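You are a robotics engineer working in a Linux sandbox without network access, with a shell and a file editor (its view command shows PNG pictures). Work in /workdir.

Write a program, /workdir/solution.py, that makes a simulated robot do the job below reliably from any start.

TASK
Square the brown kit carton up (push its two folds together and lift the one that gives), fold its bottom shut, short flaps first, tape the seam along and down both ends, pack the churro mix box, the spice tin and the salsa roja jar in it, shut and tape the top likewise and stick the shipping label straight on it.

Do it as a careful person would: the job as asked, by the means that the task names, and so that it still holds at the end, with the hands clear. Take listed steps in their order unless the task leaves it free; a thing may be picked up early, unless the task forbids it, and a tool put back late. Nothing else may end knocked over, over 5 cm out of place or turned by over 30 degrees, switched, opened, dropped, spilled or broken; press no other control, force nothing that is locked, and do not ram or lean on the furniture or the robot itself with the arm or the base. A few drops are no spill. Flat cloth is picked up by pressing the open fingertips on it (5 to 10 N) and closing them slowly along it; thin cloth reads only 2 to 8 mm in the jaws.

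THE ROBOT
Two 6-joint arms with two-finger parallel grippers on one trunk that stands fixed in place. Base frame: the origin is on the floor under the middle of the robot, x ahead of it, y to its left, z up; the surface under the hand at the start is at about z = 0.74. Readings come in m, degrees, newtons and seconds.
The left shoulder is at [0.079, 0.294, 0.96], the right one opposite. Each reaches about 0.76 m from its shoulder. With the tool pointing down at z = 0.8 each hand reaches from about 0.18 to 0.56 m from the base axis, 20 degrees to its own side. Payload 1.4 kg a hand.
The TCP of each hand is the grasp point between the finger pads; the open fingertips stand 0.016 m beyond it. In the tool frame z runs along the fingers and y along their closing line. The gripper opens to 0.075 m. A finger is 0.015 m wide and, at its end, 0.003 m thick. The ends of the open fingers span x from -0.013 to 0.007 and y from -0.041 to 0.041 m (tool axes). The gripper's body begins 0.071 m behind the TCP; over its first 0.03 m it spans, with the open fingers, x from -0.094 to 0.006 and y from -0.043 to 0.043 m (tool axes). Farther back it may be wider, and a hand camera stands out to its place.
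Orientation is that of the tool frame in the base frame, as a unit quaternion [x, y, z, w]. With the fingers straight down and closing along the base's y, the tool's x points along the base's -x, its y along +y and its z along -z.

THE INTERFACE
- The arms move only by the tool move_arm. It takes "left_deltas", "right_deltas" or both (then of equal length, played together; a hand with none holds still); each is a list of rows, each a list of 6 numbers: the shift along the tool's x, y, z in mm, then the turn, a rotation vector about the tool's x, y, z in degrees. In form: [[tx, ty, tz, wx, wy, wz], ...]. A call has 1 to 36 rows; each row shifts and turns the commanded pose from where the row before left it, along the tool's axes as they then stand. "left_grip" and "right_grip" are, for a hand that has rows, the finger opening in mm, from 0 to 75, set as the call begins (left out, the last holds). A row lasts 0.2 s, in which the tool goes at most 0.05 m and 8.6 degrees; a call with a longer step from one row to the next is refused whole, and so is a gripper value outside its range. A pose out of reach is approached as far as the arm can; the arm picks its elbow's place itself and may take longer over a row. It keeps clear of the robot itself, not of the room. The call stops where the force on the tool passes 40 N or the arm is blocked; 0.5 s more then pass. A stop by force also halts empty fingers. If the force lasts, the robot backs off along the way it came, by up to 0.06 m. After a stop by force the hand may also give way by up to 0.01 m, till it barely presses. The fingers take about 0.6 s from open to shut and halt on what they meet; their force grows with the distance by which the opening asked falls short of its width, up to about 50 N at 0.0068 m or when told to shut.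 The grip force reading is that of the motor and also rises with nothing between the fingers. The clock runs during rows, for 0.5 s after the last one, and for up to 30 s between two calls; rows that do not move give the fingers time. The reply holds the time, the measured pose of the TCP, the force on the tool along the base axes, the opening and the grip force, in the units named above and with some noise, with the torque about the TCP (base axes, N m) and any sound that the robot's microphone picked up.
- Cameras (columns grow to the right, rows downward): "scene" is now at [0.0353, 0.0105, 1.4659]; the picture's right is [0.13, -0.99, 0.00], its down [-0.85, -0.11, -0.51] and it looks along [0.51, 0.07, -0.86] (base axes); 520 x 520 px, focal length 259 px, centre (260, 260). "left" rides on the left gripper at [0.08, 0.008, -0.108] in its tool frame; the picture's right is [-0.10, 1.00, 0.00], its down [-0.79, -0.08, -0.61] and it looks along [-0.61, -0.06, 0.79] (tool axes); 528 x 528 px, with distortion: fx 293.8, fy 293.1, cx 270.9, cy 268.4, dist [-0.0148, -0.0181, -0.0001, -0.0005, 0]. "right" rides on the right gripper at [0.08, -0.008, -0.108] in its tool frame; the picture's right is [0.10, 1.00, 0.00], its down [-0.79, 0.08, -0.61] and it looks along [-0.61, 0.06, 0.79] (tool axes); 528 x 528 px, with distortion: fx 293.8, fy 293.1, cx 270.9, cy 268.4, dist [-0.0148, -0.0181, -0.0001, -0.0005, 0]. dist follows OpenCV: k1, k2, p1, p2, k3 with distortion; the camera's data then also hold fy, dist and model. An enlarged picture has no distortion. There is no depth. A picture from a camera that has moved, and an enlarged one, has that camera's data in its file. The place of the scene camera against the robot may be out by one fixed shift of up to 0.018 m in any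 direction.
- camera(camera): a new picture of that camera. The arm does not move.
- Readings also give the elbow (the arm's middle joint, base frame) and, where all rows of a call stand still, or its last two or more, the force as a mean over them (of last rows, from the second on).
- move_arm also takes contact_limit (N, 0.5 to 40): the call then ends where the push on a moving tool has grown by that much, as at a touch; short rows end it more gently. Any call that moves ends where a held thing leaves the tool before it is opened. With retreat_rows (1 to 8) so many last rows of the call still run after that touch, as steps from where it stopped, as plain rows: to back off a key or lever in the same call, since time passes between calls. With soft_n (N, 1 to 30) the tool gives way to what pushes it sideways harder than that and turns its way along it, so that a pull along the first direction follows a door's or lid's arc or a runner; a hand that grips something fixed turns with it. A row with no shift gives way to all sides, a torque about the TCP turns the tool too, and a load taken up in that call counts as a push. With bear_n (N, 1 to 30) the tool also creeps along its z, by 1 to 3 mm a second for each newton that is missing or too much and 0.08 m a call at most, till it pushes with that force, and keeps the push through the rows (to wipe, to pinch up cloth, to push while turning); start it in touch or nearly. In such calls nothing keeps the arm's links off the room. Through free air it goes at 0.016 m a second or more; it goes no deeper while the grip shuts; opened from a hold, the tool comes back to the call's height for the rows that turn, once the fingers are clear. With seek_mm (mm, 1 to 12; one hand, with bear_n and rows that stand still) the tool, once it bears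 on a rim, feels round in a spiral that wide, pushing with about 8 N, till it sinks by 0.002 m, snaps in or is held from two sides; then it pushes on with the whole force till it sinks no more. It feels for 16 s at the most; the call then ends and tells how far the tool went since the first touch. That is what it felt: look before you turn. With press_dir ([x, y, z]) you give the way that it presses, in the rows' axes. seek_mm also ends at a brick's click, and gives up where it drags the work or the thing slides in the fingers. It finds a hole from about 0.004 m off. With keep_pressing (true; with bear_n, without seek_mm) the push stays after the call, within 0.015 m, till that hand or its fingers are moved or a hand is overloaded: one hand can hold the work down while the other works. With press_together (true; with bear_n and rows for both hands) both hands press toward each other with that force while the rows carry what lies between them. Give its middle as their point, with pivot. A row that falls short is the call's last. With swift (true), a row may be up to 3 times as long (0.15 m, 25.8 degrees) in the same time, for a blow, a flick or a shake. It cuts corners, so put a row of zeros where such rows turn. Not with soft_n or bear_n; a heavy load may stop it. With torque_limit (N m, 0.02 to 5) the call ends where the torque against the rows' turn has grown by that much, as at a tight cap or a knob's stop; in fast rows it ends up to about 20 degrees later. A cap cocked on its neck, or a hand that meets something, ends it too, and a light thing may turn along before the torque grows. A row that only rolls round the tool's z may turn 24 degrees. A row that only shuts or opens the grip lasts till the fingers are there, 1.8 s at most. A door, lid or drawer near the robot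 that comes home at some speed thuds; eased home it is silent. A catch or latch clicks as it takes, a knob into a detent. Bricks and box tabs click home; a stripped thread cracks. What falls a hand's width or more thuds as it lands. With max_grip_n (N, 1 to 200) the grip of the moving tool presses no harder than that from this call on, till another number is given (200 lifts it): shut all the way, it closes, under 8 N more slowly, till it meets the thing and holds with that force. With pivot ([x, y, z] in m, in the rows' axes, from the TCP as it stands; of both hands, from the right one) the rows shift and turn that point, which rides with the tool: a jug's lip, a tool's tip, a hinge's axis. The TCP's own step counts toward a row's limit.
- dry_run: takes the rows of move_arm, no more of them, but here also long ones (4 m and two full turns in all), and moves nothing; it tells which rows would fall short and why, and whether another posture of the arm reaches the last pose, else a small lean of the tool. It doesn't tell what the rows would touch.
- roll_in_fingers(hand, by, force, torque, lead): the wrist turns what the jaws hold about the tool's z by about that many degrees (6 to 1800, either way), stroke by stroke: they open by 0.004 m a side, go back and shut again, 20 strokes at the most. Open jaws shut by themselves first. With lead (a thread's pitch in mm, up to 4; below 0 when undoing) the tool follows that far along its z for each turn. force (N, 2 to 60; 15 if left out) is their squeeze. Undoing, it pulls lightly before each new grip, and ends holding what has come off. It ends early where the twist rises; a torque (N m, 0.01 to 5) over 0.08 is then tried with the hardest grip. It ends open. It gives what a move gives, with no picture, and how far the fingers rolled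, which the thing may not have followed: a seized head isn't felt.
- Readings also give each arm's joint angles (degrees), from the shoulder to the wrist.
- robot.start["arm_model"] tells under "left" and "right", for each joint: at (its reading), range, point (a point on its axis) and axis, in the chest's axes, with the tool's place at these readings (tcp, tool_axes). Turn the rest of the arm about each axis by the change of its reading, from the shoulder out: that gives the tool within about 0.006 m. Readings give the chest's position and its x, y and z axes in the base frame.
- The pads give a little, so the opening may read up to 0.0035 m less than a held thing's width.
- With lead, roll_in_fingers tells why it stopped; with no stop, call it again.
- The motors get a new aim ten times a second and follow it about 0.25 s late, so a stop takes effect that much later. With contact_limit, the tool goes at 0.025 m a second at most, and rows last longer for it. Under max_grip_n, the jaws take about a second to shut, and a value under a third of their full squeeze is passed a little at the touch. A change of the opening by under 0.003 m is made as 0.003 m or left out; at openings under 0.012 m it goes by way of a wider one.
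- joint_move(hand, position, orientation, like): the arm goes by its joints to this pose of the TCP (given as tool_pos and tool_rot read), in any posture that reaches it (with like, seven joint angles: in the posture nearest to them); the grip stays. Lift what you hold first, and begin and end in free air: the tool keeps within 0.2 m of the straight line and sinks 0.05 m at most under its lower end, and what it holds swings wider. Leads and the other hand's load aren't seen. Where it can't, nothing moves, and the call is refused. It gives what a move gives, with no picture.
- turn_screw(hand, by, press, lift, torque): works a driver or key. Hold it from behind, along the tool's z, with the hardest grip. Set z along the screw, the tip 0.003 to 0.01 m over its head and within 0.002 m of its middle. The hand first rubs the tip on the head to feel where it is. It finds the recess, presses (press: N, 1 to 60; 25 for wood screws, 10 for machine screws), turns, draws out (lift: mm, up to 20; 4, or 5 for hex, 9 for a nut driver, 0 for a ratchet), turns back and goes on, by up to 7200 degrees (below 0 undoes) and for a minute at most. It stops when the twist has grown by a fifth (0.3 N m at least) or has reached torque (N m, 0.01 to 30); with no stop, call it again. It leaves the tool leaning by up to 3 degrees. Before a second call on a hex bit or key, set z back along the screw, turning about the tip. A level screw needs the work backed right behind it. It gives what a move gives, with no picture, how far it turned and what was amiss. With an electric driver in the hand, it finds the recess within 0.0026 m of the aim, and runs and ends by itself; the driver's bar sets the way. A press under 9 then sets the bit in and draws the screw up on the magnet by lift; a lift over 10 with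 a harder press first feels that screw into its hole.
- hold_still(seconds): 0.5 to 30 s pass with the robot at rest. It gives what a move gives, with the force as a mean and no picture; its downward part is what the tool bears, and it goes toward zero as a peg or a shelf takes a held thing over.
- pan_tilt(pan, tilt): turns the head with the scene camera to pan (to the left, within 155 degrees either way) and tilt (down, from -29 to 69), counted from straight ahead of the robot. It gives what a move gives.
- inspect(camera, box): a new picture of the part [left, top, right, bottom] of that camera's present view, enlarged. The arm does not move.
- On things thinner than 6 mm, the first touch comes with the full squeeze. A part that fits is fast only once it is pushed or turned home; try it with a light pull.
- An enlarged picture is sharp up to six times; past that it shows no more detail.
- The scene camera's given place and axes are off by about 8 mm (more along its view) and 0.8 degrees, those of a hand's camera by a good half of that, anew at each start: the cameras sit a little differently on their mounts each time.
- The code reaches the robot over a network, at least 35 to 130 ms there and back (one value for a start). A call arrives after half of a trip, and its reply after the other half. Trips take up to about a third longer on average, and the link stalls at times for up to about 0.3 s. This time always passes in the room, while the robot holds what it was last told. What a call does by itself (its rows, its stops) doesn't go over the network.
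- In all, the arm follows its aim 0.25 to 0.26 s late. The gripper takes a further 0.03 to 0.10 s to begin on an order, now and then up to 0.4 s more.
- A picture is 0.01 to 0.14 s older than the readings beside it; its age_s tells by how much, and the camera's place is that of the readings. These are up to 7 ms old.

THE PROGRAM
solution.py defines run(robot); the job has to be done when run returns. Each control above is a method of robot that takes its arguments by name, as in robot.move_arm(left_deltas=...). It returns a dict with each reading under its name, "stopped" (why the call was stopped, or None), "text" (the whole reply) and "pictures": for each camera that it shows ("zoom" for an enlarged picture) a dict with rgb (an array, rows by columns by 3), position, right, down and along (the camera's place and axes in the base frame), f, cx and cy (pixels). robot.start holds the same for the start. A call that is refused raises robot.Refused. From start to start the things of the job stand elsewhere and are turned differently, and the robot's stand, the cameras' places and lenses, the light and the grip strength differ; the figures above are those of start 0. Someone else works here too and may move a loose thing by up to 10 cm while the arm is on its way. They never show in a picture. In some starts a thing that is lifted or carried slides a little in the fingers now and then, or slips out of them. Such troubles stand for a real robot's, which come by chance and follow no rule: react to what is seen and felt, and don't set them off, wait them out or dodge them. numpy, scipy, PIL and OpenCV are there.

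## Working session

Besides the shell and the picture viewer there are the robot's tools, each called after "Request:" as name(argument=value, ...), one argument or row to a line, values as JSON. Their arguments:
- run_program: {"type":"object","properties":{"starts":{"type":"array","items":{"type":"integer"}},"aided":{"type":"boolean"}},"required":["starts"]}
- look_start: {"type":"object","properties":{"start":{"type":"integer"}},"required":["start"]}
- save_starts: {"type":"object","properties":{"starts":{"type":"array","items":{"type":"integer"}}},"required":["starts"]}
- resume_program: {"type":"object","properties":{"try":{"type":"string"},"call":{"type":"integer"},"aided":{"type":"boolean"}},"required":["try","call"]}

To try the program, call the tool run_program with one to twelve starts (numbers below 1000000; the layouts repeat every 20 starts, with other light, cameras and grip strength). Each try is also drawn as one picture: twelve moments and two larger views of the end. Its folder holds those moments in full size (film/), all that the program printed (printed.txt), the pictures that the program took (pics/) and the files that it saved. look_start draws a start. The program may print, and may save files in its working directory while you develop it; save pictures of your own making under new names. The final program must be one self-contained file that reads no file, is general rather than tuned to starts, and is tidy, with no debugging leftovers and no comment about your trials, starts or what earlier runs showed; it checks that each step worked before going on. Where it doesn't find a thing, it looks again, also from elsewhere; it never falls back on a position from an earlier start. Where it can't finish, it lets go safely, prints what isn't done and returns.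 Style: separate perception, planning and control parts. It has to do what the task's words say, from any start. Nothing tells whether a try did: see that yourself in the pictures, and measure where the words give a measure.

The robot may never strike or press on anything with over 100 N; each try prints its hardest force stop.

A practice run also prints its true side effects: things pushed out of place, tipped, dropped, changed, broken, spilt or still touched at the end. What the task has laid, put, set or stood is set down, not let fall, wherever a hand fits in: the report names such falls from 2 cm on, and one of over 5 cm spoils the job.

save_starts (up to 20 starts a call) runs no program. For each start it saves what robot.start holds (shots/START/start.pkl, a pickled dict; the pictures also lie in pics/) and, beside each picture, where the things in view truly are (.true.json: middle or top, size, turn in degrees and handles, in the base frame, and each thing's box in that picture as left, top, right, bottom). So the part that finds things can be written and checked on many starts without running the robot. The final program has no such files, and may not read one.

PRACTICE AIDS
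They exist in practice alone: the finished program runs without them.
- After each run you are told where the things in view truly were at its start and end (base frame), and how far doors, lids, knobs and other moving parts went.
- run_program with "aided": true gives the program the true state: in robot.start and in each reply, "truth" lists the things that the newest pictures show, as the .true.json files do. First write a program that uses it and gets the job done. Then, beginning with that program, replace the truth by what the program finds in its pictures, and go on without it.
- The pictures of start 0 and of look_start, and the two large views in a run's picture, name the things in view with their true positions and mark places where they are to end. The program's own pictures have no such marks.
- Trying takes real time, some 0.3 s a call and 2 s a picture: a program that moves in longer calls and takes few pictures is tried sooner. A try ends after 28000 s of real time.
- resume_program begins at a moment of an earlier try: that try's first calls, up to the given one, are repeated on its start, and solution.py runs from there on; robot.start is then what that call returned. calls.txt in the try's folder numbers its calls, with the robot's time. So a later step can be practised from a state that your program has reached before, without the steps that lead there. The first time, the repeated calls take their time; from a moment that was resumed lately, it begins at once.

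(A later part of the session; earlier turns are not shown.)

Request:
run_program(
  starts=[5,6,10,13,20,23,31,32,35,38,39,24],
  aided=true,
)

```text
start 5: the program ran to its end; ended at 836 s after 484 calls; force stops 0; side effects: tk gun is still touched; spice tin was let fall 3 cm into its place; picture: runs/063_start5/film.png
truly, at the start (base frame, m): brown kit carton middle [0.519, -0.215, 0.742], turned -65.0 degrees; churro mix box middle [0.548, 0.012, 0.759], turned -87.0 degrees; brown kit carton inside top [0.479, -0.234, 0.818], turned -65.0 degrees; spice tin middle [0.464, 0.018, 0.756], turned 96.0 degrees; salsa roja jar middle [0.495, 0.112, 0.76], turned -10.0 degrees; shipping label middle [0.707, 0.005, 0.815], turned -63.0 degrees; brown kit carton left bottom flap middle [0.427, -0.22, 0.748], turned to 0.0 degrees (shut 90.0, open 0.0); brown kit carton front bottom flap middle [0.439, -0.253, 0.742], turned to 0.0 degrees (shut 90.0, open 0.0); brown kit carton left wall middle [0.504, -0.184, 0.748], turned to 2.0 degrees (shut 90.0, open 0.0); brown kit carton back bottom flap middle [0.503, -0.389, 0.751], turned to 0.0 degrees (shut 90.0, open 0.0); brown kit carton back wall middle [0.583, -0.351, 0.751], turned to 178.0 degrees (shut 90.0, open 0.0); folded teal t-shirt middle [0.576, 0.588, 0.791], turned -90.0 degrees; brown kit carton left top flap middle [0.581, -0.147, 0.748], turned to 0.0 degrees (shut 90.0, open 0.0); folded teal t-shirt middle [0.578, 0.595, 0.771], turned -89.0 degrees; brown kit carton front top flap middle [0.599, -0.177, 0.742], turned to 0.0 degrees (shut 90.0, open 0.0); folded teal t-shirt middle [0.566, 0.589, 0.75], turned -91.0 degrees
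truly, at the end (base frame, m): brown kit carton middle [0.519, -0.147, 0.792], turned -101.0 degrees; salsa roja jar middle [0.487, -0.132, 0.764], turned -113.0 degrees; shipping label middle [0.707, 0.005, 0.815], turned -63.0 degrees; red tape gun middle [0.567, -0.496, 0.809], turned 45.0 degrees; brown kit carton right wall middle [0.421, -0.243, 0.792], turned to 88.6 degrees (shut 90.0, open 0.0); brown kit carton right top flap middle [0.428, -0.205, 0.839], turned to 90.6 degrees (shut 90.0, open 0.0); brown kit carton front top flap middle [0.481, -0.139, 0.843], turned to 90.4 degrees (shut 90.0, open 0.0); folded teal t-shirt middle [0.576, 0.588, 0.791], turned -90.0 degrees; folded teal t-shirt middle [0.578, 0.595, 0.771], turned -89.0 degrees; brown kit carton back top flap middle [0.405, -0.127, 0.843], turned to 90.3 degrees (shut 90.0, open 0.0); folded teal t-shirt middle [0.566, 0.589, 0.75], turned -91.0 degrees
truly, parts that move: brown kit carton left bottom flap turns from 90 (shut) to 0 (open) degrees: 0 at the start, -0.8 to 145.8 on the way, 89.7 at the end; brown kit carton front bottom flap turns from 90 (shut) to 0 (open) degrees: 0 at the start, -0.2 to 90.3 on the way, 90 at the end; brown kit carton left wall turns from 90 (shut) to 0 (open) degrees: 2 at the start, 2 to 135 on the way, 88.6 at the end; brown kit carton back bottom flap turns from 90 (shut) to 0 (open) degrees: 0 at the start, -10.6 to 90.3 on the way, 90 at the end; brown kit carton back wall turns from 90 (shut) to 0 (open) degrees: 178 at the start, 45 to 178 on the way, 91.4 at the end; brown kit carton left top flap turns from 90 (shut) to 0 (open) degrees: 0 at the start, -6.3 to 153.9 on the way, 92.4 at the end; brown kit carton front top flap turns from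 90 (shut) to 0 (open) degrees: 0 at the start, -11.2 to 90.4 on the way, 90.4 at the end; brown kit carton back top flap turns from 90 (shut) to 0 (open) degrees: 0 at the start, -5.5 to 90.4 on the way, 90.3 at the end

start 6: the program ran to its end; ended at 846 s after 537 calls; force stops 0; side effects: none; picture: runs/063_start6/film.png
truly, at the start (base frame, m): brown kit carton middle [0.505, -0.167, 0.742], turned -98.0 degrees; churro mix box middle [0.557, 0.034, 0.759], turned -47.0 degrees; brown kit carton inside top [0.461, -0.16, 0.818], turned -98.0 degrees; spice tin middle [0.438, 0.047, 0.756], turned -130.0 degrees; salsa roja jar middle [0.491, 0.171, 0.76], turned 171.0 degrees; shipping label middle [0.682, 0.081, 0.815], turned -95.0 degrees; brown kit carton back bottom flap middle [0.395, -0.302, 0.751], turned to 0.0 degrees (shut 90.0, open 0.0); brown kit carton front bottom flap middle [0.417, -0.154, 0.742], turned to 0.0 degrees (shut 90.0, open 0.0); brown kit carton left bottom flap middle [0.426, -0.12, 0.748], turned to 0.0 degrees (shut 90.0, open 0.0); brown kit carton back wall middle [0.483, -0.315, 0.751], turned to 178.0 degrees (shut 90.0, open 0.0); brown kit carton left wall middle [0.51, -0.132, 0.748], turned to 2.0 degrees (shut 90.0, open 0.0); brown kit carton back top flap middle [0.57, -0.328, 0.751], turned to 0.0 degrees (shut 90.0, open 0.0); brown kit carton front top flap middle [0.593, -0.18, 0.742], turned to 0.0 degrees (shut 90.0, open 0.0); brown kit carton left top flap middle [0.594, -0.145, 0.748], turned to 0.0 degrees (shut 90.0, open 0.0); folded teal t-shirt middle [0.576, 0.638, 0.791], turned -90.0 degrees; folded teal t-shirt middle [0.578, 0.645, 0.771], turned -89.0 degrees
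truly, at the end (base frame, m): brown kit carton middle [0.54, -0.132, 0.792], turned -88.0 degrees; shipping label middle [0.427, -0.138, 0.845], turned -177.0 degrees; brown kit carton right wall middle [0.467, -0.25, 0.792], turned to 87.4 degrees (shut 90.0, open 0.0); brown kit carton right top flap middle [0.464, -0.212, 0.839], turned to 90.0 degrees (shut 90.0, open 0.0); folded teal t-shirt middle [0.576, 0.638, 0.791], turned -90.0 degrees
truly, parts that move: brown kit carton back bottom flap turns from 90 (shut) to 0 (open) degrees: 0 at the start, -10 to 90.3 on the way, 90 at the end; brown kit carton front bottom flap turns from 90 (shut) to 0 (open) degrees: 0 at the start, -1 to 90.3 on the way, 90 at the end; brown kit carton left bottom flap turns from 90 (shut) to 0 (open) degrees: 0 at the start, -1 to 143.5 on the way, 89.7 at the end; brown kit carton back wall turns from 90 (shut) to 0 (open) degrees: 178 at the start, 45 to 178 on the way, 92.6 at the end; brown kit carton left wall turns from 90 (shut) to 0 (open) degrees: 2 at the start, 2 to 135 on the way, 87.4 at the end; brown kit carton back top flap turns from 90 (shut) to 0 (open) degrees: 0 at the start, -1.3 to 90.3 on the way, 90.3 at the end; brown kit carton front top flap turns from 90 (shut) to 0 (open) degrees: 0 at the start, -9.5 to 90.4 on the way, 90.3 at the end; brown kit carton left top flap turns from 90 (shut) to 0 (open) degrees: 0 at the start, -1.5 to 152.8 on the way, 92 at the end

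start 10: the program ran to its end; ended at 900 s after 563 calls; force stops 0; side effects: none; picture: runs/063_start10/film.png
truly, at the start (base frame, m): brown kit carton middle [0.32, -0.099, 0.742], turned -77.0 degrees; churro mix box middle [0.384, 0.129, 0.759], turned -108.0 degrees; brown kit carton inside top [0.277, -0.11, 0.818], turned -77.0 degrees; spice tin middle [0.29, 0.168, 0.756], turned 98.0 degrees; salsa roja jar middle [0.291, 0.302, 0.76], turned -4.0 degrees; shipping label middle [0.503, 0.183, 0.815], turned -124.0 degrees; brown kit carton left bottom flap middle [0.229, -0.084, 0.748], turned to 0.0 degrees (shut 90.0, open 0.0); brown kit carton left wall middle [0.312, -0.065, 0.748], turned to 2.0 degrees (shut 90.0, open 0.0); brown kit carton front bottom flap middle [0.234, -0.12, 0.742], turned to 0.0 degrees (shut 90.0, open 0.0); label feeder middle [0.524, 0.169, 0.777], turned -124.0 degrees; brown kit carton left top flap middle [0.395, -0.046, 0.748], turned to 0.0 degrees (shut 90.0, open 0.0); brown kit carton front top flap middle [0.407, -0.079, 0.742], turned to 0.0 degrees (shut 90.0, open 0.0); brown kit carton back bottom flap middle [0.268, -0.266, 0.751], turned to 0.0 degrees (shut 90.0, open 0.0); brown kit carton back wall middle [0.354, -0.245, 0.751], turned to 178.0 degrees (shut 90.0, open 0.0); brown kit carton back top flap middle [0.441, -0.225, 0.751], turned to 0.0 degrees (shut 90.0, open 0.0)
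truly, at the end (base frame, m): brown kit carton middle [0.52, -0.137, 0.792], turned -89.0 degrees; shipping label middle [0.406, -0.142, 0.845], turned -177.0 degrees; red tape gun middle [0.46, -0.481, 0.769], turned -12.0 degrees; folded teal t-shirt middle [0.416, 0.739, 0.75], turned -91.0 degrees; brown kit carton right wall middle [0.446, -0.254, 0.792], turned to 87.5 degrees (shut 90.0, open 0.0); brown kit carton right top flap middle [0.444, -0.216, 0.839], turned to 90.0 degrees (shut 90.0, open 0.0)
truly, parts that move: brown kit carton left bottom flap turns from 90 (shut) to 0 (open) degrees: 0 at the start, -1 to 148 on the way, 89.7 at the end; brown kit carton left wall turns from 90 (shut) to 0 (open) degrees: 2 at the start, 2 to 135 on the way, 87.5 at the end; brown kit carton front bottom flap turns from 90 (shut) to 0 (open) degrees: 0 at the start, -1.1 to 90.3 on the way, 90 at the end; brown kit carton left top flap turns from 90 (shut) to 0 (open) degrees: 0 at the start, -1.3 to 153.4 on the way, 92.2 at the end; brown kit carton front top flap turns from 90 (shut) to 0 (open) degrees: 0 at the start, -9.2 to 90.4 on the way, 90.3 at the end; brown kit carton back bottom flap turns from 90 (shut) to 0 (open) degrees: 0 at the start, -10.9 to 90.3 on the way, 90 at the end; brown kit carton back wall turns from 90 (shut) to 0 (open) degrees: 178 at the start, 45 to 178 on the way, 92.5 at the end; brown kit carton back top flap turns from 90 (shut) to 0 (open) degrees: 0 at the start, -2 to 90.3 on the way, 90.3 at the end

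start 13: the program ran to its end; ended at 902 s after 531 calls; force stops 0; side effects: none; picture: runs/063_start13/film.png
truly, at the start (base frame, m): brown kit carton middle [0.428, -0.062, 0.742], turned -79.0 degrees; churro mix box middle [0.413, 0.149, 0.759], turned 168.0 degrees; brown kit carton inside top [0.384, -0.071, 0.818], turned -79.0 degrees; spice tin middle [0.62, -0.015, 0.756], turned -162.0 degrees; salsa roja jar middle [0.449, 0.26, 0.76], turned -92.0 degrees; shipping label middle [0.623, 0.169, 0.815], turned -91.0 degrees; brown kit carton left bottom flap middle [0.338, -0.044, 0.748], turned to 0.0 degrees (shut 90.0, open 0.0); brown kit carton front bottom flap middle [0.34, -0.079, 0.742], turned to 0.0 degrees (shut 90.0, open 0.0); brown kit carton left wall middle [0.421, -0.028, 0.748], turned to 2.0 degrees (shut 90.0, open 0.0); brown kit carton back bottom flap middle [0.368, -0.226, 0.751], turned to 0.0 degrees (shut 90.0, open 0.0); brown kit carton back wall middle [0.456, -0.21, 0.751], turned to 178.0 degrees (shut 90.0, open 0.0); brown kit carton left top flap middle [0.505, -0.012, 0.748], turned to 0.0 degrees (shut 90.0, open 0.0); brown kit carton front top flap middle [0.515, -0.046, 0.742], turned to 0.0 degrees (shut 90.0, open 0.0); brown kit carton back top flap middle [0.543, -0.193, 0.751], turned to 0.0 degrees (shut 90.0, open 0.0); label feeder middle [0.649, 0.168, 0.777], turned -91.0 degrees
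truly, at the end (base frame, m): brown kit carton middle [0.525, -0.128, 0.792], turned -88.0 degrees; shipping label middle [0.415, -0.136, 0.845], turned -177.0 degrees; folded teal t-shirt middle [0.476, 0.738, 0.791], turned -90.0 degrees; red tape gun middle [0.517, -0.482, 0.769], turned -6.0 degrees; folded teal t-shirt middle [0.478, 0.745, 0.771], turned -89.0 degrees; brown kit carton right wall middle [0.454, -0.246, 0.792], turned to 87.5 degrees (shut 90.0, open 0.0); brown kit carton right top flap middle [0.451, -0.208, 0.839], turned to 90.0 degrees (shut 90.0, open 0.0); folded teal t-shirt middle [0.466, 0.739, 0.75], turned -91.0 degrees
truly, parts that move: brown kit carton left bottom flap turns from 90 (shut) to 0 (open) degrees: 0 at the start, -0.5 to 147.2 on the way, 89.7 at the end; brown kit carton front bottom flap turns from 90 (shut) to 0 (open) degrees: 0 at the start, -2.3 to 90.3 on the way, 90 at the end; brown kit carton left wall turns from 90 (shut) to 0 (open) degrees: 2 at the start, 2 to 135 on the way, 87.5 at the end; brown kit carton back bottom flap turns from 90 (shut) to 0 (open) degrees: 0 at the start, -12.1 to 90.4 on the way, 90 at the end; brown kit carton back wall turns from 90 (shut) to 0 (open) degrees: 178 at the start, 45 to 178 on the way, 92.5 at the end; brown kit carton left top flap turns from 90 (shut) to 0 (open) degrees: 0 at the start, -1.5 to 152 on the way, 91.3 at the end; brown kit carton front top flap turns from 90 (shut) to 0 (open) degrees: 0 at the start, -11.9 to 90.4 on the way, 90.3 at the end; brown kit carton back top flap turns from 90 (shut) to 0 (open) degrees: 0 at the start, -2.3 to 90.3 on the way, 90.3 at the end

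start 20: the program ran to its end; ended at 976 s after 597 calls; force stops 0; side effects: none; picture: runs/063_start20/film.png
truly, at the start (base frame, m): brown kit carton middle [0.371, -0.08, 0.742], turned -73.0 degrees; churro mix box middle [0.433, 0.207, 0.759], turned 23.0 degrees; brown kit carton inside top [0.328, -0.093, 0.818], turned -73.0 degrees; spice tin middle [0.299, 0.126, 0.756], turned 25.0 degrees; salsa roja jar middle [0.494, 0.386, 0.76], turned -111.0 degrees; shipping label middle [0.582, 0.175, 0.815], turned -97.0 degrees; brown kit carton left bottom flap middle [0.28, -0.071, 0.748], turned to 0.0 degrees (shut 90.0, open 0.0); brown kit carton front bottom flap middle [0.286, -0.106, 0.742], turned to 0.0 degrees (shut 90.0, open 0.0); brown kit carton left wall middle [0.361, -0.047, 0.748], turned to 2.0 degrees (shut 90.0, open 0.0); brown kit carton left top flap middle [0.442, -0.022, 0.748], turned to 0.0 degrees (shut 90.0, open 0.0); brown kit carton front top flap middle [0.456, -0.055, 0.742], turned to 0.0 degrees (shut 90.0, open 0.0); brown kit carton back bottom flap middle [0.329, -0.249, 0.751], turned to 0.0 degrees (shut 90.0, open 0.0); brown kit carton back wall middle [0.414, -0.224, 0.751], turned to 178.0 degrees (shut 90.0, open 0.0); brown kit carton back top flap middle [0.499, -0.198, 0.751], turned to 0.0 degrees (shut 90.0, open 0.0); label feeder middle [0.608, 0.171, 0.777], turned -97.0 degrees; red tape gun middle [0.436, -0.404, 0.769], turned 0.0 degrees
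truly, at the end (base frame, m): brown kit carton middle [0.515, -0.13, 0.792], turned -87.0 degrees; shipping label middle [0.402, -0.135, 0.845], turned -175.0 degrees; red tape gun middle [0.436, -0.405, 0.769], turned 0.0 degrees; folded teal t-shirt middle [0.426, 0.788, 0.791], turned -90.0 degrees; brown kit carton right wall middle [0.445, -0.249, 0.792], turned to 87.5 degrees (shut 90.0, open 0.0); brown kit carton right top flap middle [0.441, -0.211, 0.839], turned to 90.0 degrees (shut 90.0, open 0.0); folded teal t-shirt middle [0.428, 0.795, 0.771], turned -89.0 degrees; folded teal t-shirt middle [0.416, 0.789, 0.75], turned -91.0 degrees
truly, parts that move: brown kit carton left bottom flap turns from 90 (shut) to 0 (open) degrees: 0 at the start, -1.5 to 148.2 on the way, 89.7 at the end; brown kit carton front bottom flap turns from 90 (shut) to 0 (open) degrees: 0 at the start, -0.6 to 90.3 on the way, 90 at the end; brown kit carton left wall turns from 90 (shut) to 0 (open) degrees: 2 at the start, 2 to 135 on the way, 87.5 at the end; brown kit carton left top flap turns from 90 (shut) to 0 (open) degrees: 0 at the start, -0.6 to 154.4 on the way, 92.8 at the end; brown kit carton front top flap turns from 90 (shut) to 0 (open) degrees: 0 at the start, -10.8 to 90.4 on the way, 90.3 at the end; brown kit carton back bottom flap turns from 90 (shut) to 0 (open) degrees: 0 at the start, -11 to 90.4 on the way, 90 at the end; brown kit carton back wall turns from 90 (shut) to 0 (open) degrees: 178 at the start, 45 to 178 on the way, 92.5 at the end; brown kit carton back top flap turns from 90 (shut) to 0 (open) degrees: 0 at the start, -1.1 to 90.4 on the way, 90.3 at the end

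start 23: the program ran to its end; ended at 249 s after 107 calls; force stops 0; side effects: none; picture: runs/063_start23/film.png
truly, at the start (base frame, m): brown kit carton middle [0.384, -0.143, 0.742], turned -61.0 degrees; churro mix box middle [0.39, 0.071, 0.759], turned -128.0 degrees; brown kit carton inside top [0.345, -0.165, 0.818], turned -61.0 degrees; spice tin middle [0.27, 0.038, 0.756], turned 11.0 degrees; salsa roja jar middle [0.428, 0.231, 0.76], turned -170.0 degrees; shipping label middle [0.536, 0.081, 0.815], turned -70.0 degrees; brown kit carton left bottom flap middle [0.293, -0.153, 0.748], turned to 0.0 degrees (shut 90.0, open 0.0); brown kit carton left wall middle [0.367, -0.112, 0.748], turned to 2.0 degrees (shut 90.0, open 0.0); brown kit carton front bottom flap middle [0.307, -0.186, 0.742], turned to 0.0 degrees (shut 90.0, open 0.0); brown kit carton back bottom flap middle [0.379, -0.317, 0.751], turned to 0.0 degrees (shut 90.0, open 0.0); brown kit carton back wall middle [0.457, -0.274, 0.751], turned to 178.0 degrees (shut 90.0, open 0.0); brown kit carton left top flap middle [0.442, -0.071, 0.748], turned to 0.0 degrees (shut 90.0, open 0.0); brown kit carton front top flap middle [0.462, -0.1, 0.742], turned to 0.0 degrees (shut 90.0, open 0.0); brown kit carton back top flap middle [0.535, -0.231, 0.751], turned to 0.0 degrees (shut 90.0, open 0.0); label feeder middle [0.56, 0.09, 0.777], turned -70.0 degrees; carton leaflet middle [0.766, -0.307, 0.873], turned -94.0 degrees
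truly, at the end (base frame, m): churro mix box middle [0.307, 0.277, 0.759], turned -119.0 degrees; spice tin middle [0.466, 0.316, 0.756], turned 2.0 degrees; salsa roja jar middle [0.428, 0.231, 0.76], turned -170.0 degrees; shipping label middle [0.536, 0.081, 0.815], turned -70.0 degrees; folded teal t-shirt middle [0.426, 0.638, 0.791], turned -90.0 degrees; folded teal t-shirt middle [0.428, 0.645, 0.771], turned -89.0 degrees; folded teal t-shirt middle [0.416, 0.639, 0.75], turned -91.0 degrees; brown kit carton right bottom flap middle [0.293, -0.203, 0.818], turned to -0.0 degrees (shut 90.0, open 0.0); red tape gun middle [0.471, -0.606, 0.769], turned -14.0 degrees; brown kit carton right wall middle [0.378, -0.196, 0.819], turned to 89.6 degrees (shut 90.0, open 0.0); brown kit carton back bottom flap middle [0.28, -0.092, 0.895], turned to -0.0 degrees (shut 90.0, open 0.0)
truly, parts that move: brown kit carton left bottom flap turns from 90 (shut) to 0 (open) degrees: 0 at the start, 0 to 0 on the way, 0 at the end; brown kit carton left wall turns from 90 (shut) to 0 (open) degrees: 2 at the start, 2 to 135 on the way, 89.6 at the end; brown kit carton front bottom flap turns from 90 (shut) to 0 (open) degrees: 0 at the start, 0 to 1.3 on the way, 1.3 at the end; brown kit carton back bottom flap turns from 90 (shut) to 0 (open) degrees: 0 at the start, 0 to 0 on the way, -0 at the end; brown kit carton back wall turns from 90 (shut) to 0 (open) degrees: 178 at the start, 45 to 178 on the way, 90.4 at the end; brown kit carton left top flap turns from 90 (shut) to 0 (open) degrees: 0 at the start, 0 to 9.8 on the way, 1.1 at the end; brown kit carton front top flap turns from 90 (shut) to 0 (open) degrees: 0 at the start, 0 to 0 on the way, 0 at the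 end; brown kit carton back top flap turns from 90 (shut) to 0 (open) degrees: 0 at the start, -5.6 to 0 on the way, -1.2 at the end

start 31: the program ran to its end; ended at 567 s after 371 calls; force stops 0; side effects: none; picture: runs/063_start31/film.png
truly, at the start (base frame, m): churro mix box middle [0.493, 0.223, 0.759], turned -29.0 degrees; brown kit carton inside top [0.474, -0.186, 0.818], turned -106.0 degrees; spice tin middle [0.515, 0.047, 0.756], turned -58.0 degrees; salsa roja jar middle [0.389, -0.048, 0.76], turned -86.0 degrees; shipping label middle [0.648, 0.03, 0.815], turned -74.0 degrees; brown kit carton front bottom flap middle [0.432, -0.174, 0.742], turned to 0.0 degrees (shut 90.0, open 0.0); brown kit carton back bottom flap middle [0.391, -0.318, 0.751], turned to 0.0 degrees (shut 90.0, open 0.0); brown kit carton left bottom flap middle [0.445, -0.141, 0.748], turned to 0.0 degrees (shut 90.0, open 0.0); brown kit carton back wall middle [0.477, -0.342, 0.751], turned to 178.0 degrees (shut 90.0, open 0.0); brown kit carton left wall middle [0.527, -0.164, 0.748], turned to 2.0 degrees (shut 90.0, open 0.0); brown kit carton front top flap middle [0.603, -0.221, 0.742], turned to 0.0 degrees (shut 90.0, open 0.0); brown kit carton back top flap middle [0.563, -0.366, 0.751], turned to 0.0 degrees (shut 90.0, open 0.0); brown kit carton left top flap middle [0.608, -0.186, 0.748], turned to 0.0 degrees (shut 90.0, open 0.0); label feeder middle [0.673, 0.038, 0.777], turned -74.0 degrees
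truly, at the end (base frame, m): brown kit carton middle [0.339, -0.121, 0.866], turned -94.0 degrees; churro mix box middle [0.493, 0.223, 0.759], turned -29.0 degrees; brown kit carton inside top [0.416, -0.127, 0.911], turned -94.0 degrees; spice tin middle [0.644, 0.235, 0.756], turned -58.0 degrees; salsa roja jar middle [0.364, 0.25, 0.76], turned 7.0 degrees; shipping label middle [0.648, 0.03, 0.815], turned -74.0 degrees; brown kit carton right wall middle [0.407, -0.242, 0.866], turned to 87.4 degrees (shut 90.0, open 0.0); brown kit carton right bottom flap middle [0.412, -0.204, 0.912], turned to 91.1 degrees (shut 90.0, open 0.0); folded teal t-shirt middle [0.526, 0.588, 0.791], turned -90.0 degrees; folded teal t-shirt middle [0.528, 0.595, 0.771], turned -89.0 degrees; brown kit carton right top flap middle [0.407, -0.241, 0.782], turned to 0.0 degrees (shut 90.0, open 0.0); brown kit carton front bottom flap middle [0.339, -0.121, 0.955], turned to 0.1 degrees (shut 90.0, open 0.0); folded teal t-shirt middle [0.516, 0.589, 0.75], turned -91.0 degrees
truly, parts that move: brown kit carton front bottom flap turns from 90 (shut) to 0 (open) degrees: 0 at the start, -2.1 to 12.4 on the way, 0.1 at the end; brown kit carton back bottom flap turns from 90 (shut) to 0 (open) degrees: 0 at the start, -10.2 to 35.3 on the way, 16.7 at the end; brown kit carton left bottom flap turns from 90 (shut) to 0 (open) degrees: 0 at the start, -1.6 to 147.5 on the way, 87.3 at the end; brown kit carton back wall turns from 90 (shut) to 0 (open) degrees: 178 at the start, 45 to 178 on the way, 92.6 at the end; brown kit carton left wall turns from 90 (shut) to 0 (open) degrees: 2 at the start, 2 to 135 on the way, 87.4 at the end; brown kit carton front top flap turns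 from 90 (shut) to 0 (open) degrees: 0 at the start, -0.1 to 13.4 on the way, 1.3 at the end; brown kit carton back top flap turns from 90 (shut) to 0 (open) degrees: 0 at the start, -1.8 to 2.2 on the way, -0.9 at the end; brown kit carton left top flap turns from 90 (shut) to 0 (open) degrees: 0 at the start, 0 to 2.6 on the way, 1.2 at the end

start 32: the program ran to its end; ended at 1062 s after 583 calls; force stops 0; side effects: spice tin was let fall 2 cm into its place; picture: runs/063_start32/film.png
truly, at the start (base frame, m): brown kit carton middle [0.539, -0.244, 0.742], turned -101.0 degrees; churro mix box middle [0.434, 0.19, 0.759], turned 75.0 degrees; brown kit carton inside top [0.495, -0.236, 0.818], turned -101.0 degrees; spice tin middle [0.4, 0.024, 0.756], turned -73.0 degrees; salsa roja jar middle [0.496, -0.046, 0.76], turned 109.0 degrees; shipping label middle [0.557, 0.145, 0.815], turned -63.0 degrees; brown kit carton left bottom flap middle [0.462, -0.194, 0.748], turned to 0.0 degrees (shut 90.0, open 0.0); brown kit carton front bottom flap middle [0.452, -0.227, 0.742], turned to 0.0 degrees (shut 90.0, open 0.0); brown kit carton back bottom flap middle [0.423, -0.375, 0.751], turned to 0.0 degrees (shut 90.0, open 0.0); brown kit carton left wall middle [0.546, -0.21, 0.748], turned to 2.0 degrees (shut 90.0, open 0.0); brown kit carton back wall middle [0.51, -0.392, 0.751], turned to 178.0 degrees (shut 90.0, open 0.0); folded teal t-shirt middle [0.476, 0.638, 0.791], turned -90.0 degrees; brown kit carton left top flap middle [0.629, -0.226, 0.748], turned to 0.0 degrees (shut 90.0, open 0.0); brown kit carton front top flap middle [0.626, -0.261, 0.742], turned to 0.0 degrees (shut 90.0, open 0.0); folded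 teal t-shirt middle [0.478, 0.645, 0.771], turned -89.0 degrees; folded teal t-shirt middle [0.466, 0.639, 0.75], turned -91.0 degrees
truly, at the end (base frame, m): brown kit carton middle [0.535, -0.208, 0.792], turned -88.0 degrees; shipping label middle [0.429, -0.217, 0.845], turned -178.0 degrees; folded teal t-shirt middle [0.476, 0.638, 0.791], turned -90.0 degrees; folded teal t-shirt middle [0.478, 0.645, 0.771], turned -89.0 degrees; brown kit carton right top flap middle [0.46, -0.287, 0.839], turned to 90.0 degrees (shut 90.0, open 0.0); folded teal t-shirt middle [0.466, 0.639, 0.75], turned -91.0 degrees; brown kit carton right wall middle [0.463, -0.325, 0.792], turned to 88.2 degrees (shut 90.0, open 0.0); brown kit carton back top flap middle [0.42, -0.217, 0.843], turned to 90.3 degrees (shut 90.0, open 0.0); brown kit carton back wall middle [0.381, -0.219, 0.792], turned to 91.8 degrees (shut 90.0, open 0.0)
truly, parts that move: brown kit carton left bottom flap turns from 90 (shut) to 0 (open) degrees: 0 at the start, -0.8 to 152.7 on the way, 89.7 at the end; brown kit carton front bottom flap turns from 90 (shut) to 0 (open) degrees: 0 at the start, -0.1 to 90.4 on the way, 90 at the end; brown kit carton back bottom flap turns from 90 (shut) to 0 (open) degrees: 0 at the start, -11.3 to 90.5 on the way, 90 at the end; brown kit carton left wall turns from 90 (shut) to 0 (open) degrees: 2 at the start, 2 to 135 on the way, 88.2 at the end; brown kit carton back wall turns from 90 (shut) to 0 (open) degrees: 178 at the start, 45 to 178 on the way, 91.8 at the end; brown kit carton left top flap turns from 90 (shut) to 0 (open) degrees: 0 at the start, -3 to 151 on the way, 91.1 at the end; brown kit carton front top flap turns from 90 (shut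) to 0 (open) degrees: 0 at the start, -12 to 90.4 on the way, 90.2 at the end; brown kit carton right bottom flap turns from 90 (shut) to 0 (open) degrees: -0 at the start, -0 to 152.8 on the way, 92.1 at the end

start 35: the program ran to its end; ended at 859 s after 492 calls; force stops 0; side effects: none; picture: runs/063_start35/film.png
truly, at the start (base frame, m): brown kit carton middle [0.521, -0.097, 0.742], turned -78.0 degrees; churro mix box middle [0.412, 0.131, 0.759], turned 161.0 degrees; brown kit carton inside top [0.477, -0.105, 0.818], turned -78.0 degrees; spice tin middle [0.328, -0.004, 0.756], turned 58.0 degrees; salsa roja jar middle [0.371, 0.331, 0.76], turned -150.0 degrees; shipping label middle [0.504, 0.276, 0.815], turned -87.0 degrees; brown kit carton left bottom flap middle [0.431, -0.079, 0.748], turned to 0.0 degrees (shut 90.0, open 0.0); brown kit carton front bottom flap middle [0.434, -0.114, 0.742], turned to 0.0 degrees (shut 90.0, open 0.0); brown kit carton back bottom flap middle [0.464, -0.261, 0.751], turned to 0.0 degrees (shut 90.0, open 0.0); brown kit carton left wall middle [0.514, -0.062, 0.748], turned to 2.0 degrees (shut 90.0, open 0.0); brown kit carton back wall middle [0.551, -0.243, 0.751], turned to 178.0 degrees (shut 90.0, open 0.0); label feeder middle [0.53, 0.277, 0.777], turned -87.0 degrees; brown kit carton left top flap middle [0.597, -0.045, 0.748], turned to 0.0 degrees (shut 90.0, open 0.0); brown kit carton front top flap middle [0.608, -0.079, 0.742], turned to 0.0 degrees (shut 90.0, open 0.0); brown kit carton back top flap middle [0.638, -0.226, 0.751], turned to 0.0 degrees (shut 90.0, open 0.0); red tape gun middle [0.493, -0.499, 0.769], turned 29.0 degrees
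truly, at the end (base frame, m): brown kit carton middle [0.53, -0.154, 0.792], turned -92.0 degrees; shipping label middle [0.422, -0.151, 0.845], turned 179.0 degrees; red tape gun middle [0.496, -0.5, 0.769], turned 29.0 degrees; folded teal t-shirt middle [0.476, 0.738, 0.791], turned -90.0 degrees; brown kit carton right wall middle [0.449, -0.266, 0.792], turned to 87.4 degrees (shut 90.0, open 0.0); brown kit carton right top flap middle [0.449, -0.227, 0.839], turned to 90.0 degrees (shut 90.0, open 0.0); folded teal t-shirt middle [0.478, 0.745, 0.771], turned -89.0 degrees; folded teal t-shirt middle [0.466, 0.739, 0.75], turned -91.0 degrees
truly, parts that move: brown kit carton left bottom flap turns from 90 (shut) to 0 (open) degrees: 0 at the start, -1 to 152 on the way, 89.7 at the end; brown kit carton front bottom flap turns from 90 (shut) to 0 (open) degrees: 0 at the start, -0.6 to 90.4 on the way, 90 at the end; brown kit carton back bottom flap turns from 90 (shut) to 0 (open) degrees: 0 at the start, -10.4 to 90.4 on the way, 90 at the end; brown kit carton left wall turns from 90 (shut) to 0 (open) degrees: 2 at the start, 2 to 135 on the way, 87.4 at the end; brown kit carton back wall turns from 90 (shut) to 0 (open) degrees: 178 at the start, 45 to 178 on the way, 92.6 at the end; brown kit carton left top flap turns from 90 (shut) to 0 (open) degrees: 0 at the start, -1 to 154.1 on the way, 92.8 at the end; brown kit carton front top flap turns from 90 (shut) to 0 (open) degrees: 0 at the start, -12.2 to 90.4 on the way, 90.3 at the end; brown kit carton back top flap turns from 90 (shut) to 0 (open) degrees: 0 at the start, -1.9 to 90.4 on the way, 90.3 at the end

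start 38: the program ran to its end; ended at 1218 s after 693 calls; force stops 1, the hardest at 40 N; side effects: none; picture: runs/063_start38/film.png
truly, at the start (base frame, m): brown kit carton middle [0.513, -0.236, 0.742], turned -89.0 degrees; churro mix box middle [0.471, 0.006, 0.759], turned -125.0 degrees; brown kit carton inside top [0.469, -0.237, 0.818], turned -89.0 degrees; spice tin middle [0.329, -0.042, 0.756], turned -69.0 degrees; salsa roja jar middle [0.477, 0.128, 0.76], turned 176.0 degrees; shipping label middle [0.619, 0.025, 0.815], turned -70.0 degrees; brown kit carton left bottom flap middle [0.427, -0.203, 0.748], turned to 0.0 degrees (shut 90.0, open 0.0); brown kit carton front bottom flap middle [0.424, -0.238, 0.742], turned to 0.0 degrees (shut 90.0, open 0.0); brown kit carton back bottom flap middle [0.428, -0.388, 0.751], turned to 0.0 degrees (shut 90.0, open 0.0); folded teal t-shirt middle [0.476, 0.588, 0.791], turned -90.0 degrees; brown kit carton left wall middle [0.512, -0.201, 0.748], turned to 2.0 degrees (shut 90.0, open 0.0); folded teal t-shirt middle [0.478, 0.595, 0.771], turned -89.0 degrees; folded teal t-shirt middle [0.466, 0.589, 0.75], turned -91.0 degrees; brown kit carton back wall middle [0.517, -0.386, 0.751], turned to 178.0 degrees (shut 90.0, open 0.0); brown kit carton left top flap middle [0.597, -0.199, 0.748], turned to 0.0 degrees (shut 90.0, open 0.0); brown kit carton front top flap middle [0.602, -0.234, 0.742], turned to 0.0 degrees (shut 90.0, open 0.0)
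truly, at the end (base frame, m): brown kit carton middle [0.519, -0.138, 0.792], turned -90.0 degrees; shipping label middle [0.62, 0.025, 0.815], turned -70.0 degrees; folded teal t-shirt middle [0.476, 0.588, 0.791], turned -90.0 degrees; folded teal t-shirt middle [0.478, 0.595, 0.771], turned -89.0 degrees; folded teal t-shirt middle [0.466, 0.589, 0.75], turned -91.0 degrees; red tape gun middle [0.469, -0.663, 0.769], turned 24.0 degrees; brown kit carton right wall middle [0.442, -0.254, 0.792], turned to 87.5 degrees (shut 90.0, open 0.0); brown kit carton right top flap middle [0.441, -0.215, 0.839], turned to 90.2 degrees (shut 90.0, open 0.0)
truly, parts that move: brown kit carton left bottom flap turns from 90 (shut) to 0 (open) degrees: 0 at the start, -1.7 to 151.4 on the way, 89.9 at the end; brown kit carton front bottom flap turns from 90 (shut) to 0 (open) degrees: 0 at the start, -1 to 90.3 on the way, 90 at the end; brown kit carton back bottom flap turns from 90 (shut) to 0 (open) degrees: 0 at the start, -11.9 to 90.3 on the way, 90.2 at the end; brown kit carton left wall turns from 90 (shut) to 0 (open) degrees: 2 at the start, 2 to 135 on the way, 87.5 at the end; brown kit carton back wall turns from 90 (shut) to 0 (open) degrees: 178 at the start, 45 to 178 on the way, 92.5 at the end; brown kit carton left top flap turns from 90 (shut) to 0 (open) degrees: 0 at the start, -0.6 to 154.1 on the way, 92.2 at the end; brown kit carton front top flap turns from 90 (shut) to 0 (open) degrees: 0 at the start, -16.1 to 90.4 on the way, 90.3 at the end; brown kit carton back top flap turns from 90 (shut) to 0 (open) degrees: 0 at the start, -6.1 to 90.4 on the way, 90.3 at the end

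start 39: the program ran to its end; ended at 841 s after 511 calls; force stops 0; side effects: none; picture: runs/063_start39/film.png
truly, at the start (base frame, m): brown kit carton middle [0.433, -0.093, 0.742], turned -79.0 degrees; churro mix box middle [0.362, 0.206, 0.759], turned 82.0 degrees; brown kit carton inside top [0.389, -0.102, 0.818], turned -79.0 degrees; spice tin middle [0.42, 0.36, 0.756], turned -111.0 degrees; salsa roja jar middle [0.578, 0.046, 0.76], turned -90.0 degrees; shipping label middle [0.558, 0.185, 0.815], turned -77.0 degrees; brown kit carton left bottom flap middle [0.343, -0.075, 0.748], turned to 0.0 degrees (shut 90.0, open 0.0); brown kit carton front bottom flap middle [0.346, -0.11, 0.742], turned to 0.0 degrees (shut 90.0, open 0.0); brown kit carton left wall middle [0.427, -0.059, 0.748], turned to 2.0 degrees (shut 90.0, open 0.0); brown kit carton back bottom flap middle [0.374, -0.257, 0.751], turned to 0.0 degrees (shut 90.0, open 0.0); brown kit carton left top flap middle [0.51, -0.043, 0.748], turned to 0.0 degrees (shut 90.0, open 0.0); brown kit carton back wall middle [0.461, -0.241, 0.751], turned to 178.0 degrees (shut 90.0, open 0.0); brown kit carton front top flap middle [0.52, -0.077, 0.742], turned to 0.0 degrees (shut 90.0, open 0.0); folded teal t-shirt middle [0.426, 0.738, 0.791], turned -90.0 degrees; folded teal t-shirt middle [0.428, 0.745, 0.771], turned -89.0 degrees; brown kit carton back top flap middle [0.548, -0.224, 0.751], turned to 0.0 degrees (shut 90.0, open 0.0)
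truly, at the end (base frame, m): brown kit carton middle [0.523, -0.136, 0.792], turned -87.0 degrees; shipping label middle [0.411, -0.14, 0.845], turned -176.0 degrees; folded teal t-shirt middle [0.426, 0.738, 0.791], turned -90.0 degrees; red tape gun middle [0.463, -0.493, 0.769], turned 3.0 degrees; folded teal t-shirt middle [0.428, 0.745, 0.771], turned -89.0 degrees; folded teal t-shirt middle [0.416, 0.739, 0.75], turned -91.0 degrees; brown kit carton right wall middle [0.453, -0.253, 0.792], turned to 88.9 degrees (shut 90.0, open 0.0); brown kit carton right top flap middle [0.45, -0.215, 0.839], turned to 90.1 degrees (shut 90.0, open 0.0)
truly, parts that move: brown kit carton left bottom flap turns from 90 (shut) to 0 (open) degrees: 0 at the start, -0.9 to 151.5 on the way, 89.7 at the end; brown kit carton front bottom flap turns from 90 (shut) to 0 (open) degrees: 0 at the start, -1.1 to 90.4 on the way, 90 at the end; brown kit carton left wall turns from 90 (shut) to 0 (open) degrees: 2 at the start, 2 to 135 on the way, 88.9 at the end; brown kit carton back bottom flap turns from 90 (shut) to 0 (open) degrees: 0 at the start, -10.8 to 90.4 on the way, 90 at the end; brown kit carton left top flap turns from 90 (shut) to 0 (open) degrees: 0 at the start, -0.1 to 152.4 on the way, 91.4 at the end; brown kit carton back wall turns from 90 (shut) to 0 (open) degrees: 178 at the start, 45 to 178 on the way, 91.1 at the end; brown kit carton front top flap turns from 90 (shut) to 0 (open) degrees: 0 at the start, -9.8 to 90.4 on the way, 90.3 at the end; brown kit carton back top flap turns from 90 (shut) to 0 (open) degrees: 0 at the start, -1.5 to 90.4 on the way, 90.3 at the end

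start 24: the program ran to its end; ended at 798 s after 483 calls; force stops 0; side effects: none; picture: runs/063_start24/film.png
truly, at the start (base frame, m): brown kit carton middle [0.335, -0.075, 0.742], turned -74.0 degrees; churro mix box middle [0.459, 0.3, 0.759], turned 69.0 degrees; brown kit carton inside top [0.292, -0.087, 0.818], turned -74.0 degrees; spice tin middle [0.391, 0.173, 0.756], turned -23.0 degrees; salsa roja jar middle [0.324, 0.335, 0.76], turned -56.0 degrees; shipping label middle [0.581, 0.188, 0.815], turned -97.0 degrees; brown kit carton left bottom flap middle [0.244, -0.064, 0.748], turned to 0.0 degrees (shut 90.0, open 0.0); brown kit carton left wall middle [0.325, -0.041, 0.748], turned to 2.0 degrees (shut 90.0, open 0.0); brown kit carton front bottom flap middle [0.249, -0.099, 0.742], turned to 0.0 degrees (shut 90.0, open 0.0); brown kit carton left top flap middle [0.407, -0.018, 0.748], turned to 0.0 degrees (shut 90.0, open 0.0); brown kit carton front top flap middle [0.42, -0.051, 0.742], turned to 0.0 degrees (shut 90.0, open 0.0); brown kit carton back bottom flap middle [0.29, -0.244, 0.751], turned to 0.0 degrees (shut 90.0, open 0.0); brown kit carton back wall middle [0.376, -0.219, 0.751], turned to 178.0 degrees (shut 90.0, open 0.0); brown kit carton back top flap middle [0.461, -0.195, 0.751], turned to 0.0 degrees (shut 90.0, open 0.0); label feeder middle [0.607, 0.185, 0.777], turned -97.0 degrees
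truly, at the end (base frame, m): brown kit carton middle [0.517, -0.138, 0.792], turned -91.0 degrees; shipping label middle [0.407, -0.135, 0.845], turned 180.0 degrees; red tape gun middle [0.448, -0.472, 0.769], turned 24.0 degrees; brown kit carton right wall middle [0.439, -0.252, 0.792], turned to 87.4 degrees (shut 90.0, open 0.0); brown kit carton right top flap middle [0.438, -0.214, 0.839], turned to 90.0 degrees (shut 90.0, open 0.0); folded teal t-shirt middle [0.416, 0.789, 0.75], turned -91.0 degrees
truly, parts that move: brown kit carton left bottom flap turns from 90 (shut) to 0 (open) degrees: 0 at the start, -0.1 to 151.8 on the way, 89.7 at the end; brown kit carton left wall turns from 90 (shut) to 0 (open) degrees: 2 at the start, 2 to 135 on the way, 87.4 at the end; brown kit carton front bottom flap turns from 90 (shut) to 0 (open) degrees: 0 at the start, -0.4 to 90.3 on the way, 90 at the end; brown kit carton left top flap turns from 90 (shut) to 0 (open) degrees: 0 at the start, -1 to 154.8 on the way, 93.2 at the end; brown kit carton front top flap turns from 90 (shut) to 0 (open) degrees: 0 at the start, -14.5 to 90.4 on the way, 90.3 at the end; brown kit carton back bottom flap turns from 90 (shut) to 0 (open) degrees: 0 at the start, -10.6 to 90.3 on the way, 90 at the end; brown kit carton back wall turns from 90 (shut) to 0 (open) degrees: 178 at the start, 45 to 178 on the way, 92.6 at the end; brown kit carton back top flap turns from 90 (shut) to 0 (open) degrees: 0 at the start, -0.4 to 90.3 on the way, 90.3 at the end
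```

```bash
cd /workdir; ls runs | tail -20; for s in 5 23 31 38; do echo "=== $s"; grep -E "FAIL|DONE|!stopped|Traceback|Error" runs/063_start$s/log.txt | cut -c1-220; done
```

```text
060_start4
060_start7
061_start17
061_start2
061_start31
061_start4
061_start7
062_start31
063_start10
063_start13
063_start20
063_start23
063_start24
063_start31
063_start32
063_start35
063_start38
063_start39
063_start5
063_start6
=== 5
[19 18s] DONE 0 finding the things
  !stopped move_arm stopped in row 8 (left hand): the held thing left the tool; the commanded pose is now the measured one
[26 62s] FAIL put/travel/drive/halt stopped in row 8 (left hand): the held thing left the tool; the commanded pose is now the measured one
[75 145s] DONE 1 squaring the carton
[87 173s] DONE 2 standing it bottom up
[230 417s] DONE 3 shutting and taping its bottom
[247 454s] DONE 4 turning it over
[262 478s] DONE 5 packing the churro mix box
[277 502s] DONE 6 packing the spice tin
[291 527s] DONE 7 packing the salsa roja jar
[349 626s] FAIL whole/seal/shut_long_flaps/expect_carton the carton is not where it was
[366 654s] FAIL whole/seal/shut_long_flaps/expect_carton the carton is not where it was
[431 749s] FAIL whole/seal/tape/planned there is no way to hold the carton against the roller
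[467 811s] FAIL lay/roll/wrapd/bear the roller has run off the carton
[475 827s] FAIL recover/let_go/put/travel the right hand does not arrive
[478 830s] FAIL recover/let_go/put/travel the right hand does not arrive
[481 833s] FAIL recover/let_go/put/travel the right hand does not arrive
Traceback (most recent call last):
[484 836s] FAIL whole/let_go/put/travel the right hand does not arrive
Traceback (most recent call last):
=== 23
[21 21s] DONE 0 finding the things
[78 153s] DONE 1 squaring the carton
[78 153s] FAIL roll_up/shift/lead/planned there is no way to take the carton by a flap
[82 167s] FAIL roll_up/shift/lead/planned there is no way to take the carton by a flap
[84 177s] FAIL roll_up/shift/lead/planned there is no way to take the carton by a flap
[86 187s] FAIL roll_up/shift/lead/planned there is no way to take the carton by a flap
[88 199s] FAIL roll_up/shift/lead/planned there is no way to take the carton by a flap
[90 211s] FAIL roll_up/shift/lead/planned there is no way to take the carton by a flap
[92 221s] FAIL roll_up/shift/lead/planned there is no way to take the carton by a flap
Traceback (most recent call last):
=== 31
[21 22s] DONE 0 finding the things
[67 138s] DONE 1 squaring the carton
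[77 160s] DONE 2 standing it bottom up
[159 295s] FAIL whole/seal/shut_long_flaps/fold the fingers have slipped off a long flap
  !stopped move_arm stopped in row 2 (left hand): the held thing left the tool; the commanded pose is now the measured one
[161 298s] FAIL relax/stroke/drive/halt stopped in row 2 (left hand): the held thing left the tool; the commanded pose is now the measured one
[192 339s] FAIL whole/seal/shut_long_flaps/fold the fingers have slipped off a long flap
  !stopped move_arm stopped in row 3 (left hand): the held thing left the tool; the commanded pose is now the measured one
[195 343s] FAIL back_off/stroke/drive/halt stopped in row 3 (left hand): the held thing left the tool; the commanded pose is now the measured one
[227 385s] FAIL whole/seal/shut_long_flaps/fold the fingers have slipped off a long flap
  !stopped move_arm stopped in row 1 (left hand): the held thing left the tool; the commanded pose is now the measured one
[229 387s] FAIL relax/stroke/drive/halt stopped in row 1 (left hand): the held thing left the tool; the commanded pose is now the measured one
[266 435s] FAIL whole/seal/shut_long_flaps/fold a long flap does not give
[298 478s] FAIL whole/seal/shut_long_flaps/fold the fingers have slipped off a long flap
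[337 527s] FAIL whole/seal/shut_long_flaps/fold a long flap does not give
Traceback (most recent call last):
=== 38
[19 19s] DONE 0 finding the things
[72 146s] DONE 1 squaring the carton
[91 240s] DONE 2 standing it bottom up
[170 375s] FAIL whole/seal/shut_long_flaps/fold the fingers have slipped off a long flap
  !stopped move_arm stopped in row 2 (left hand): the held thing left the tool; the commanded pose is now the measured one
[172 378s] FAIL relax/stroke/drive/halt stopped in row 2 (left hand): the held thing left the tool; the commanded pose is now the measured one
[205 428s] FAIL whole/seal/shut_long_flaps/fold the fingers have slipped off a long flap
  !stopped move_arm stopped in row 1 (left hand): the held thing left the tool; the commanded pose is now the measured one
[207 430s] FAIL relax/stroke/drive/halt stopped in row 1 (left hand): the held thing left the tool; the commanded pose is now the measured one
[252 505s] FAIL whole/seal/shut_long_flaps/fold the fingers have slipped off a long flap
[356 664s] DONE 3 shutting and taping its bottom
[374 706s] DONE 4 turning it over
  !stopped move_arm stopped in row 5 (left hand): the force on the tool passed its limit at 40 N (the readings are from after the stop); the commanded pose is now the measured one
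[387 726s] FAIL take/stroke/drive/halt stopped in row 5 (left hand): the force on the tool passed its limit at 40 N (the readings are from after the 
[407 754s] DONE 5 packing the churro mix box
[421 777s] DONE 6 packing the spice tin
  !stopped move_arm stopped in row 5 (left hand): the held thing left the tool; the commanded pose is now the measured one
[429 791s] FAIL pack/travel/drive/halt stopped in row 5 (left hand): the held thing left the tool; the commanded pose is now the measured one
[453 830s] DONE 7 packing the salsa roja jar
[493 910s] FAIL whole/seal/fold_short_flaps/overbend_short_flaps the short flaps do not give
[506 936s] FAIL whole/seal/fold_short_flaps/overbend_short_flaps the short flaps do not give
[519 961s] FAIL whole/seal/fold_short_flaps/overbend_short_flaps the short flaps do not give
[547 1008s] FAIL whole/seal/shut_long_flaps/expect_carton the carton is not where it was
[650 1164s] DONE 8 shutting and taping its top
[653 1169s] FAIL whole/stick_label/lay_label/planned there is no way to stick the label on
[656 1170s] FAIL whole/stick_label/lay_label/planned there is no way to stick the label on
[659 1173s] FAIL whole/stick_label/lay_label/planned there is no way to stick the label on
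[662 1176s] FAIL whole/stick_label/lay_label/planned there is no way to stick the label on
[665 1178s] FAIL whole/stick_label/lay_label/planned there is no way to stick the label on
[668 1181s] FAIL whole/stick_label/lay_label/planned there is no way to stick the label on
[671 1184s] FAIL whole/stick_label/lay_label/planned there is no way to stick the label on
Traceback (most recent call last):
```

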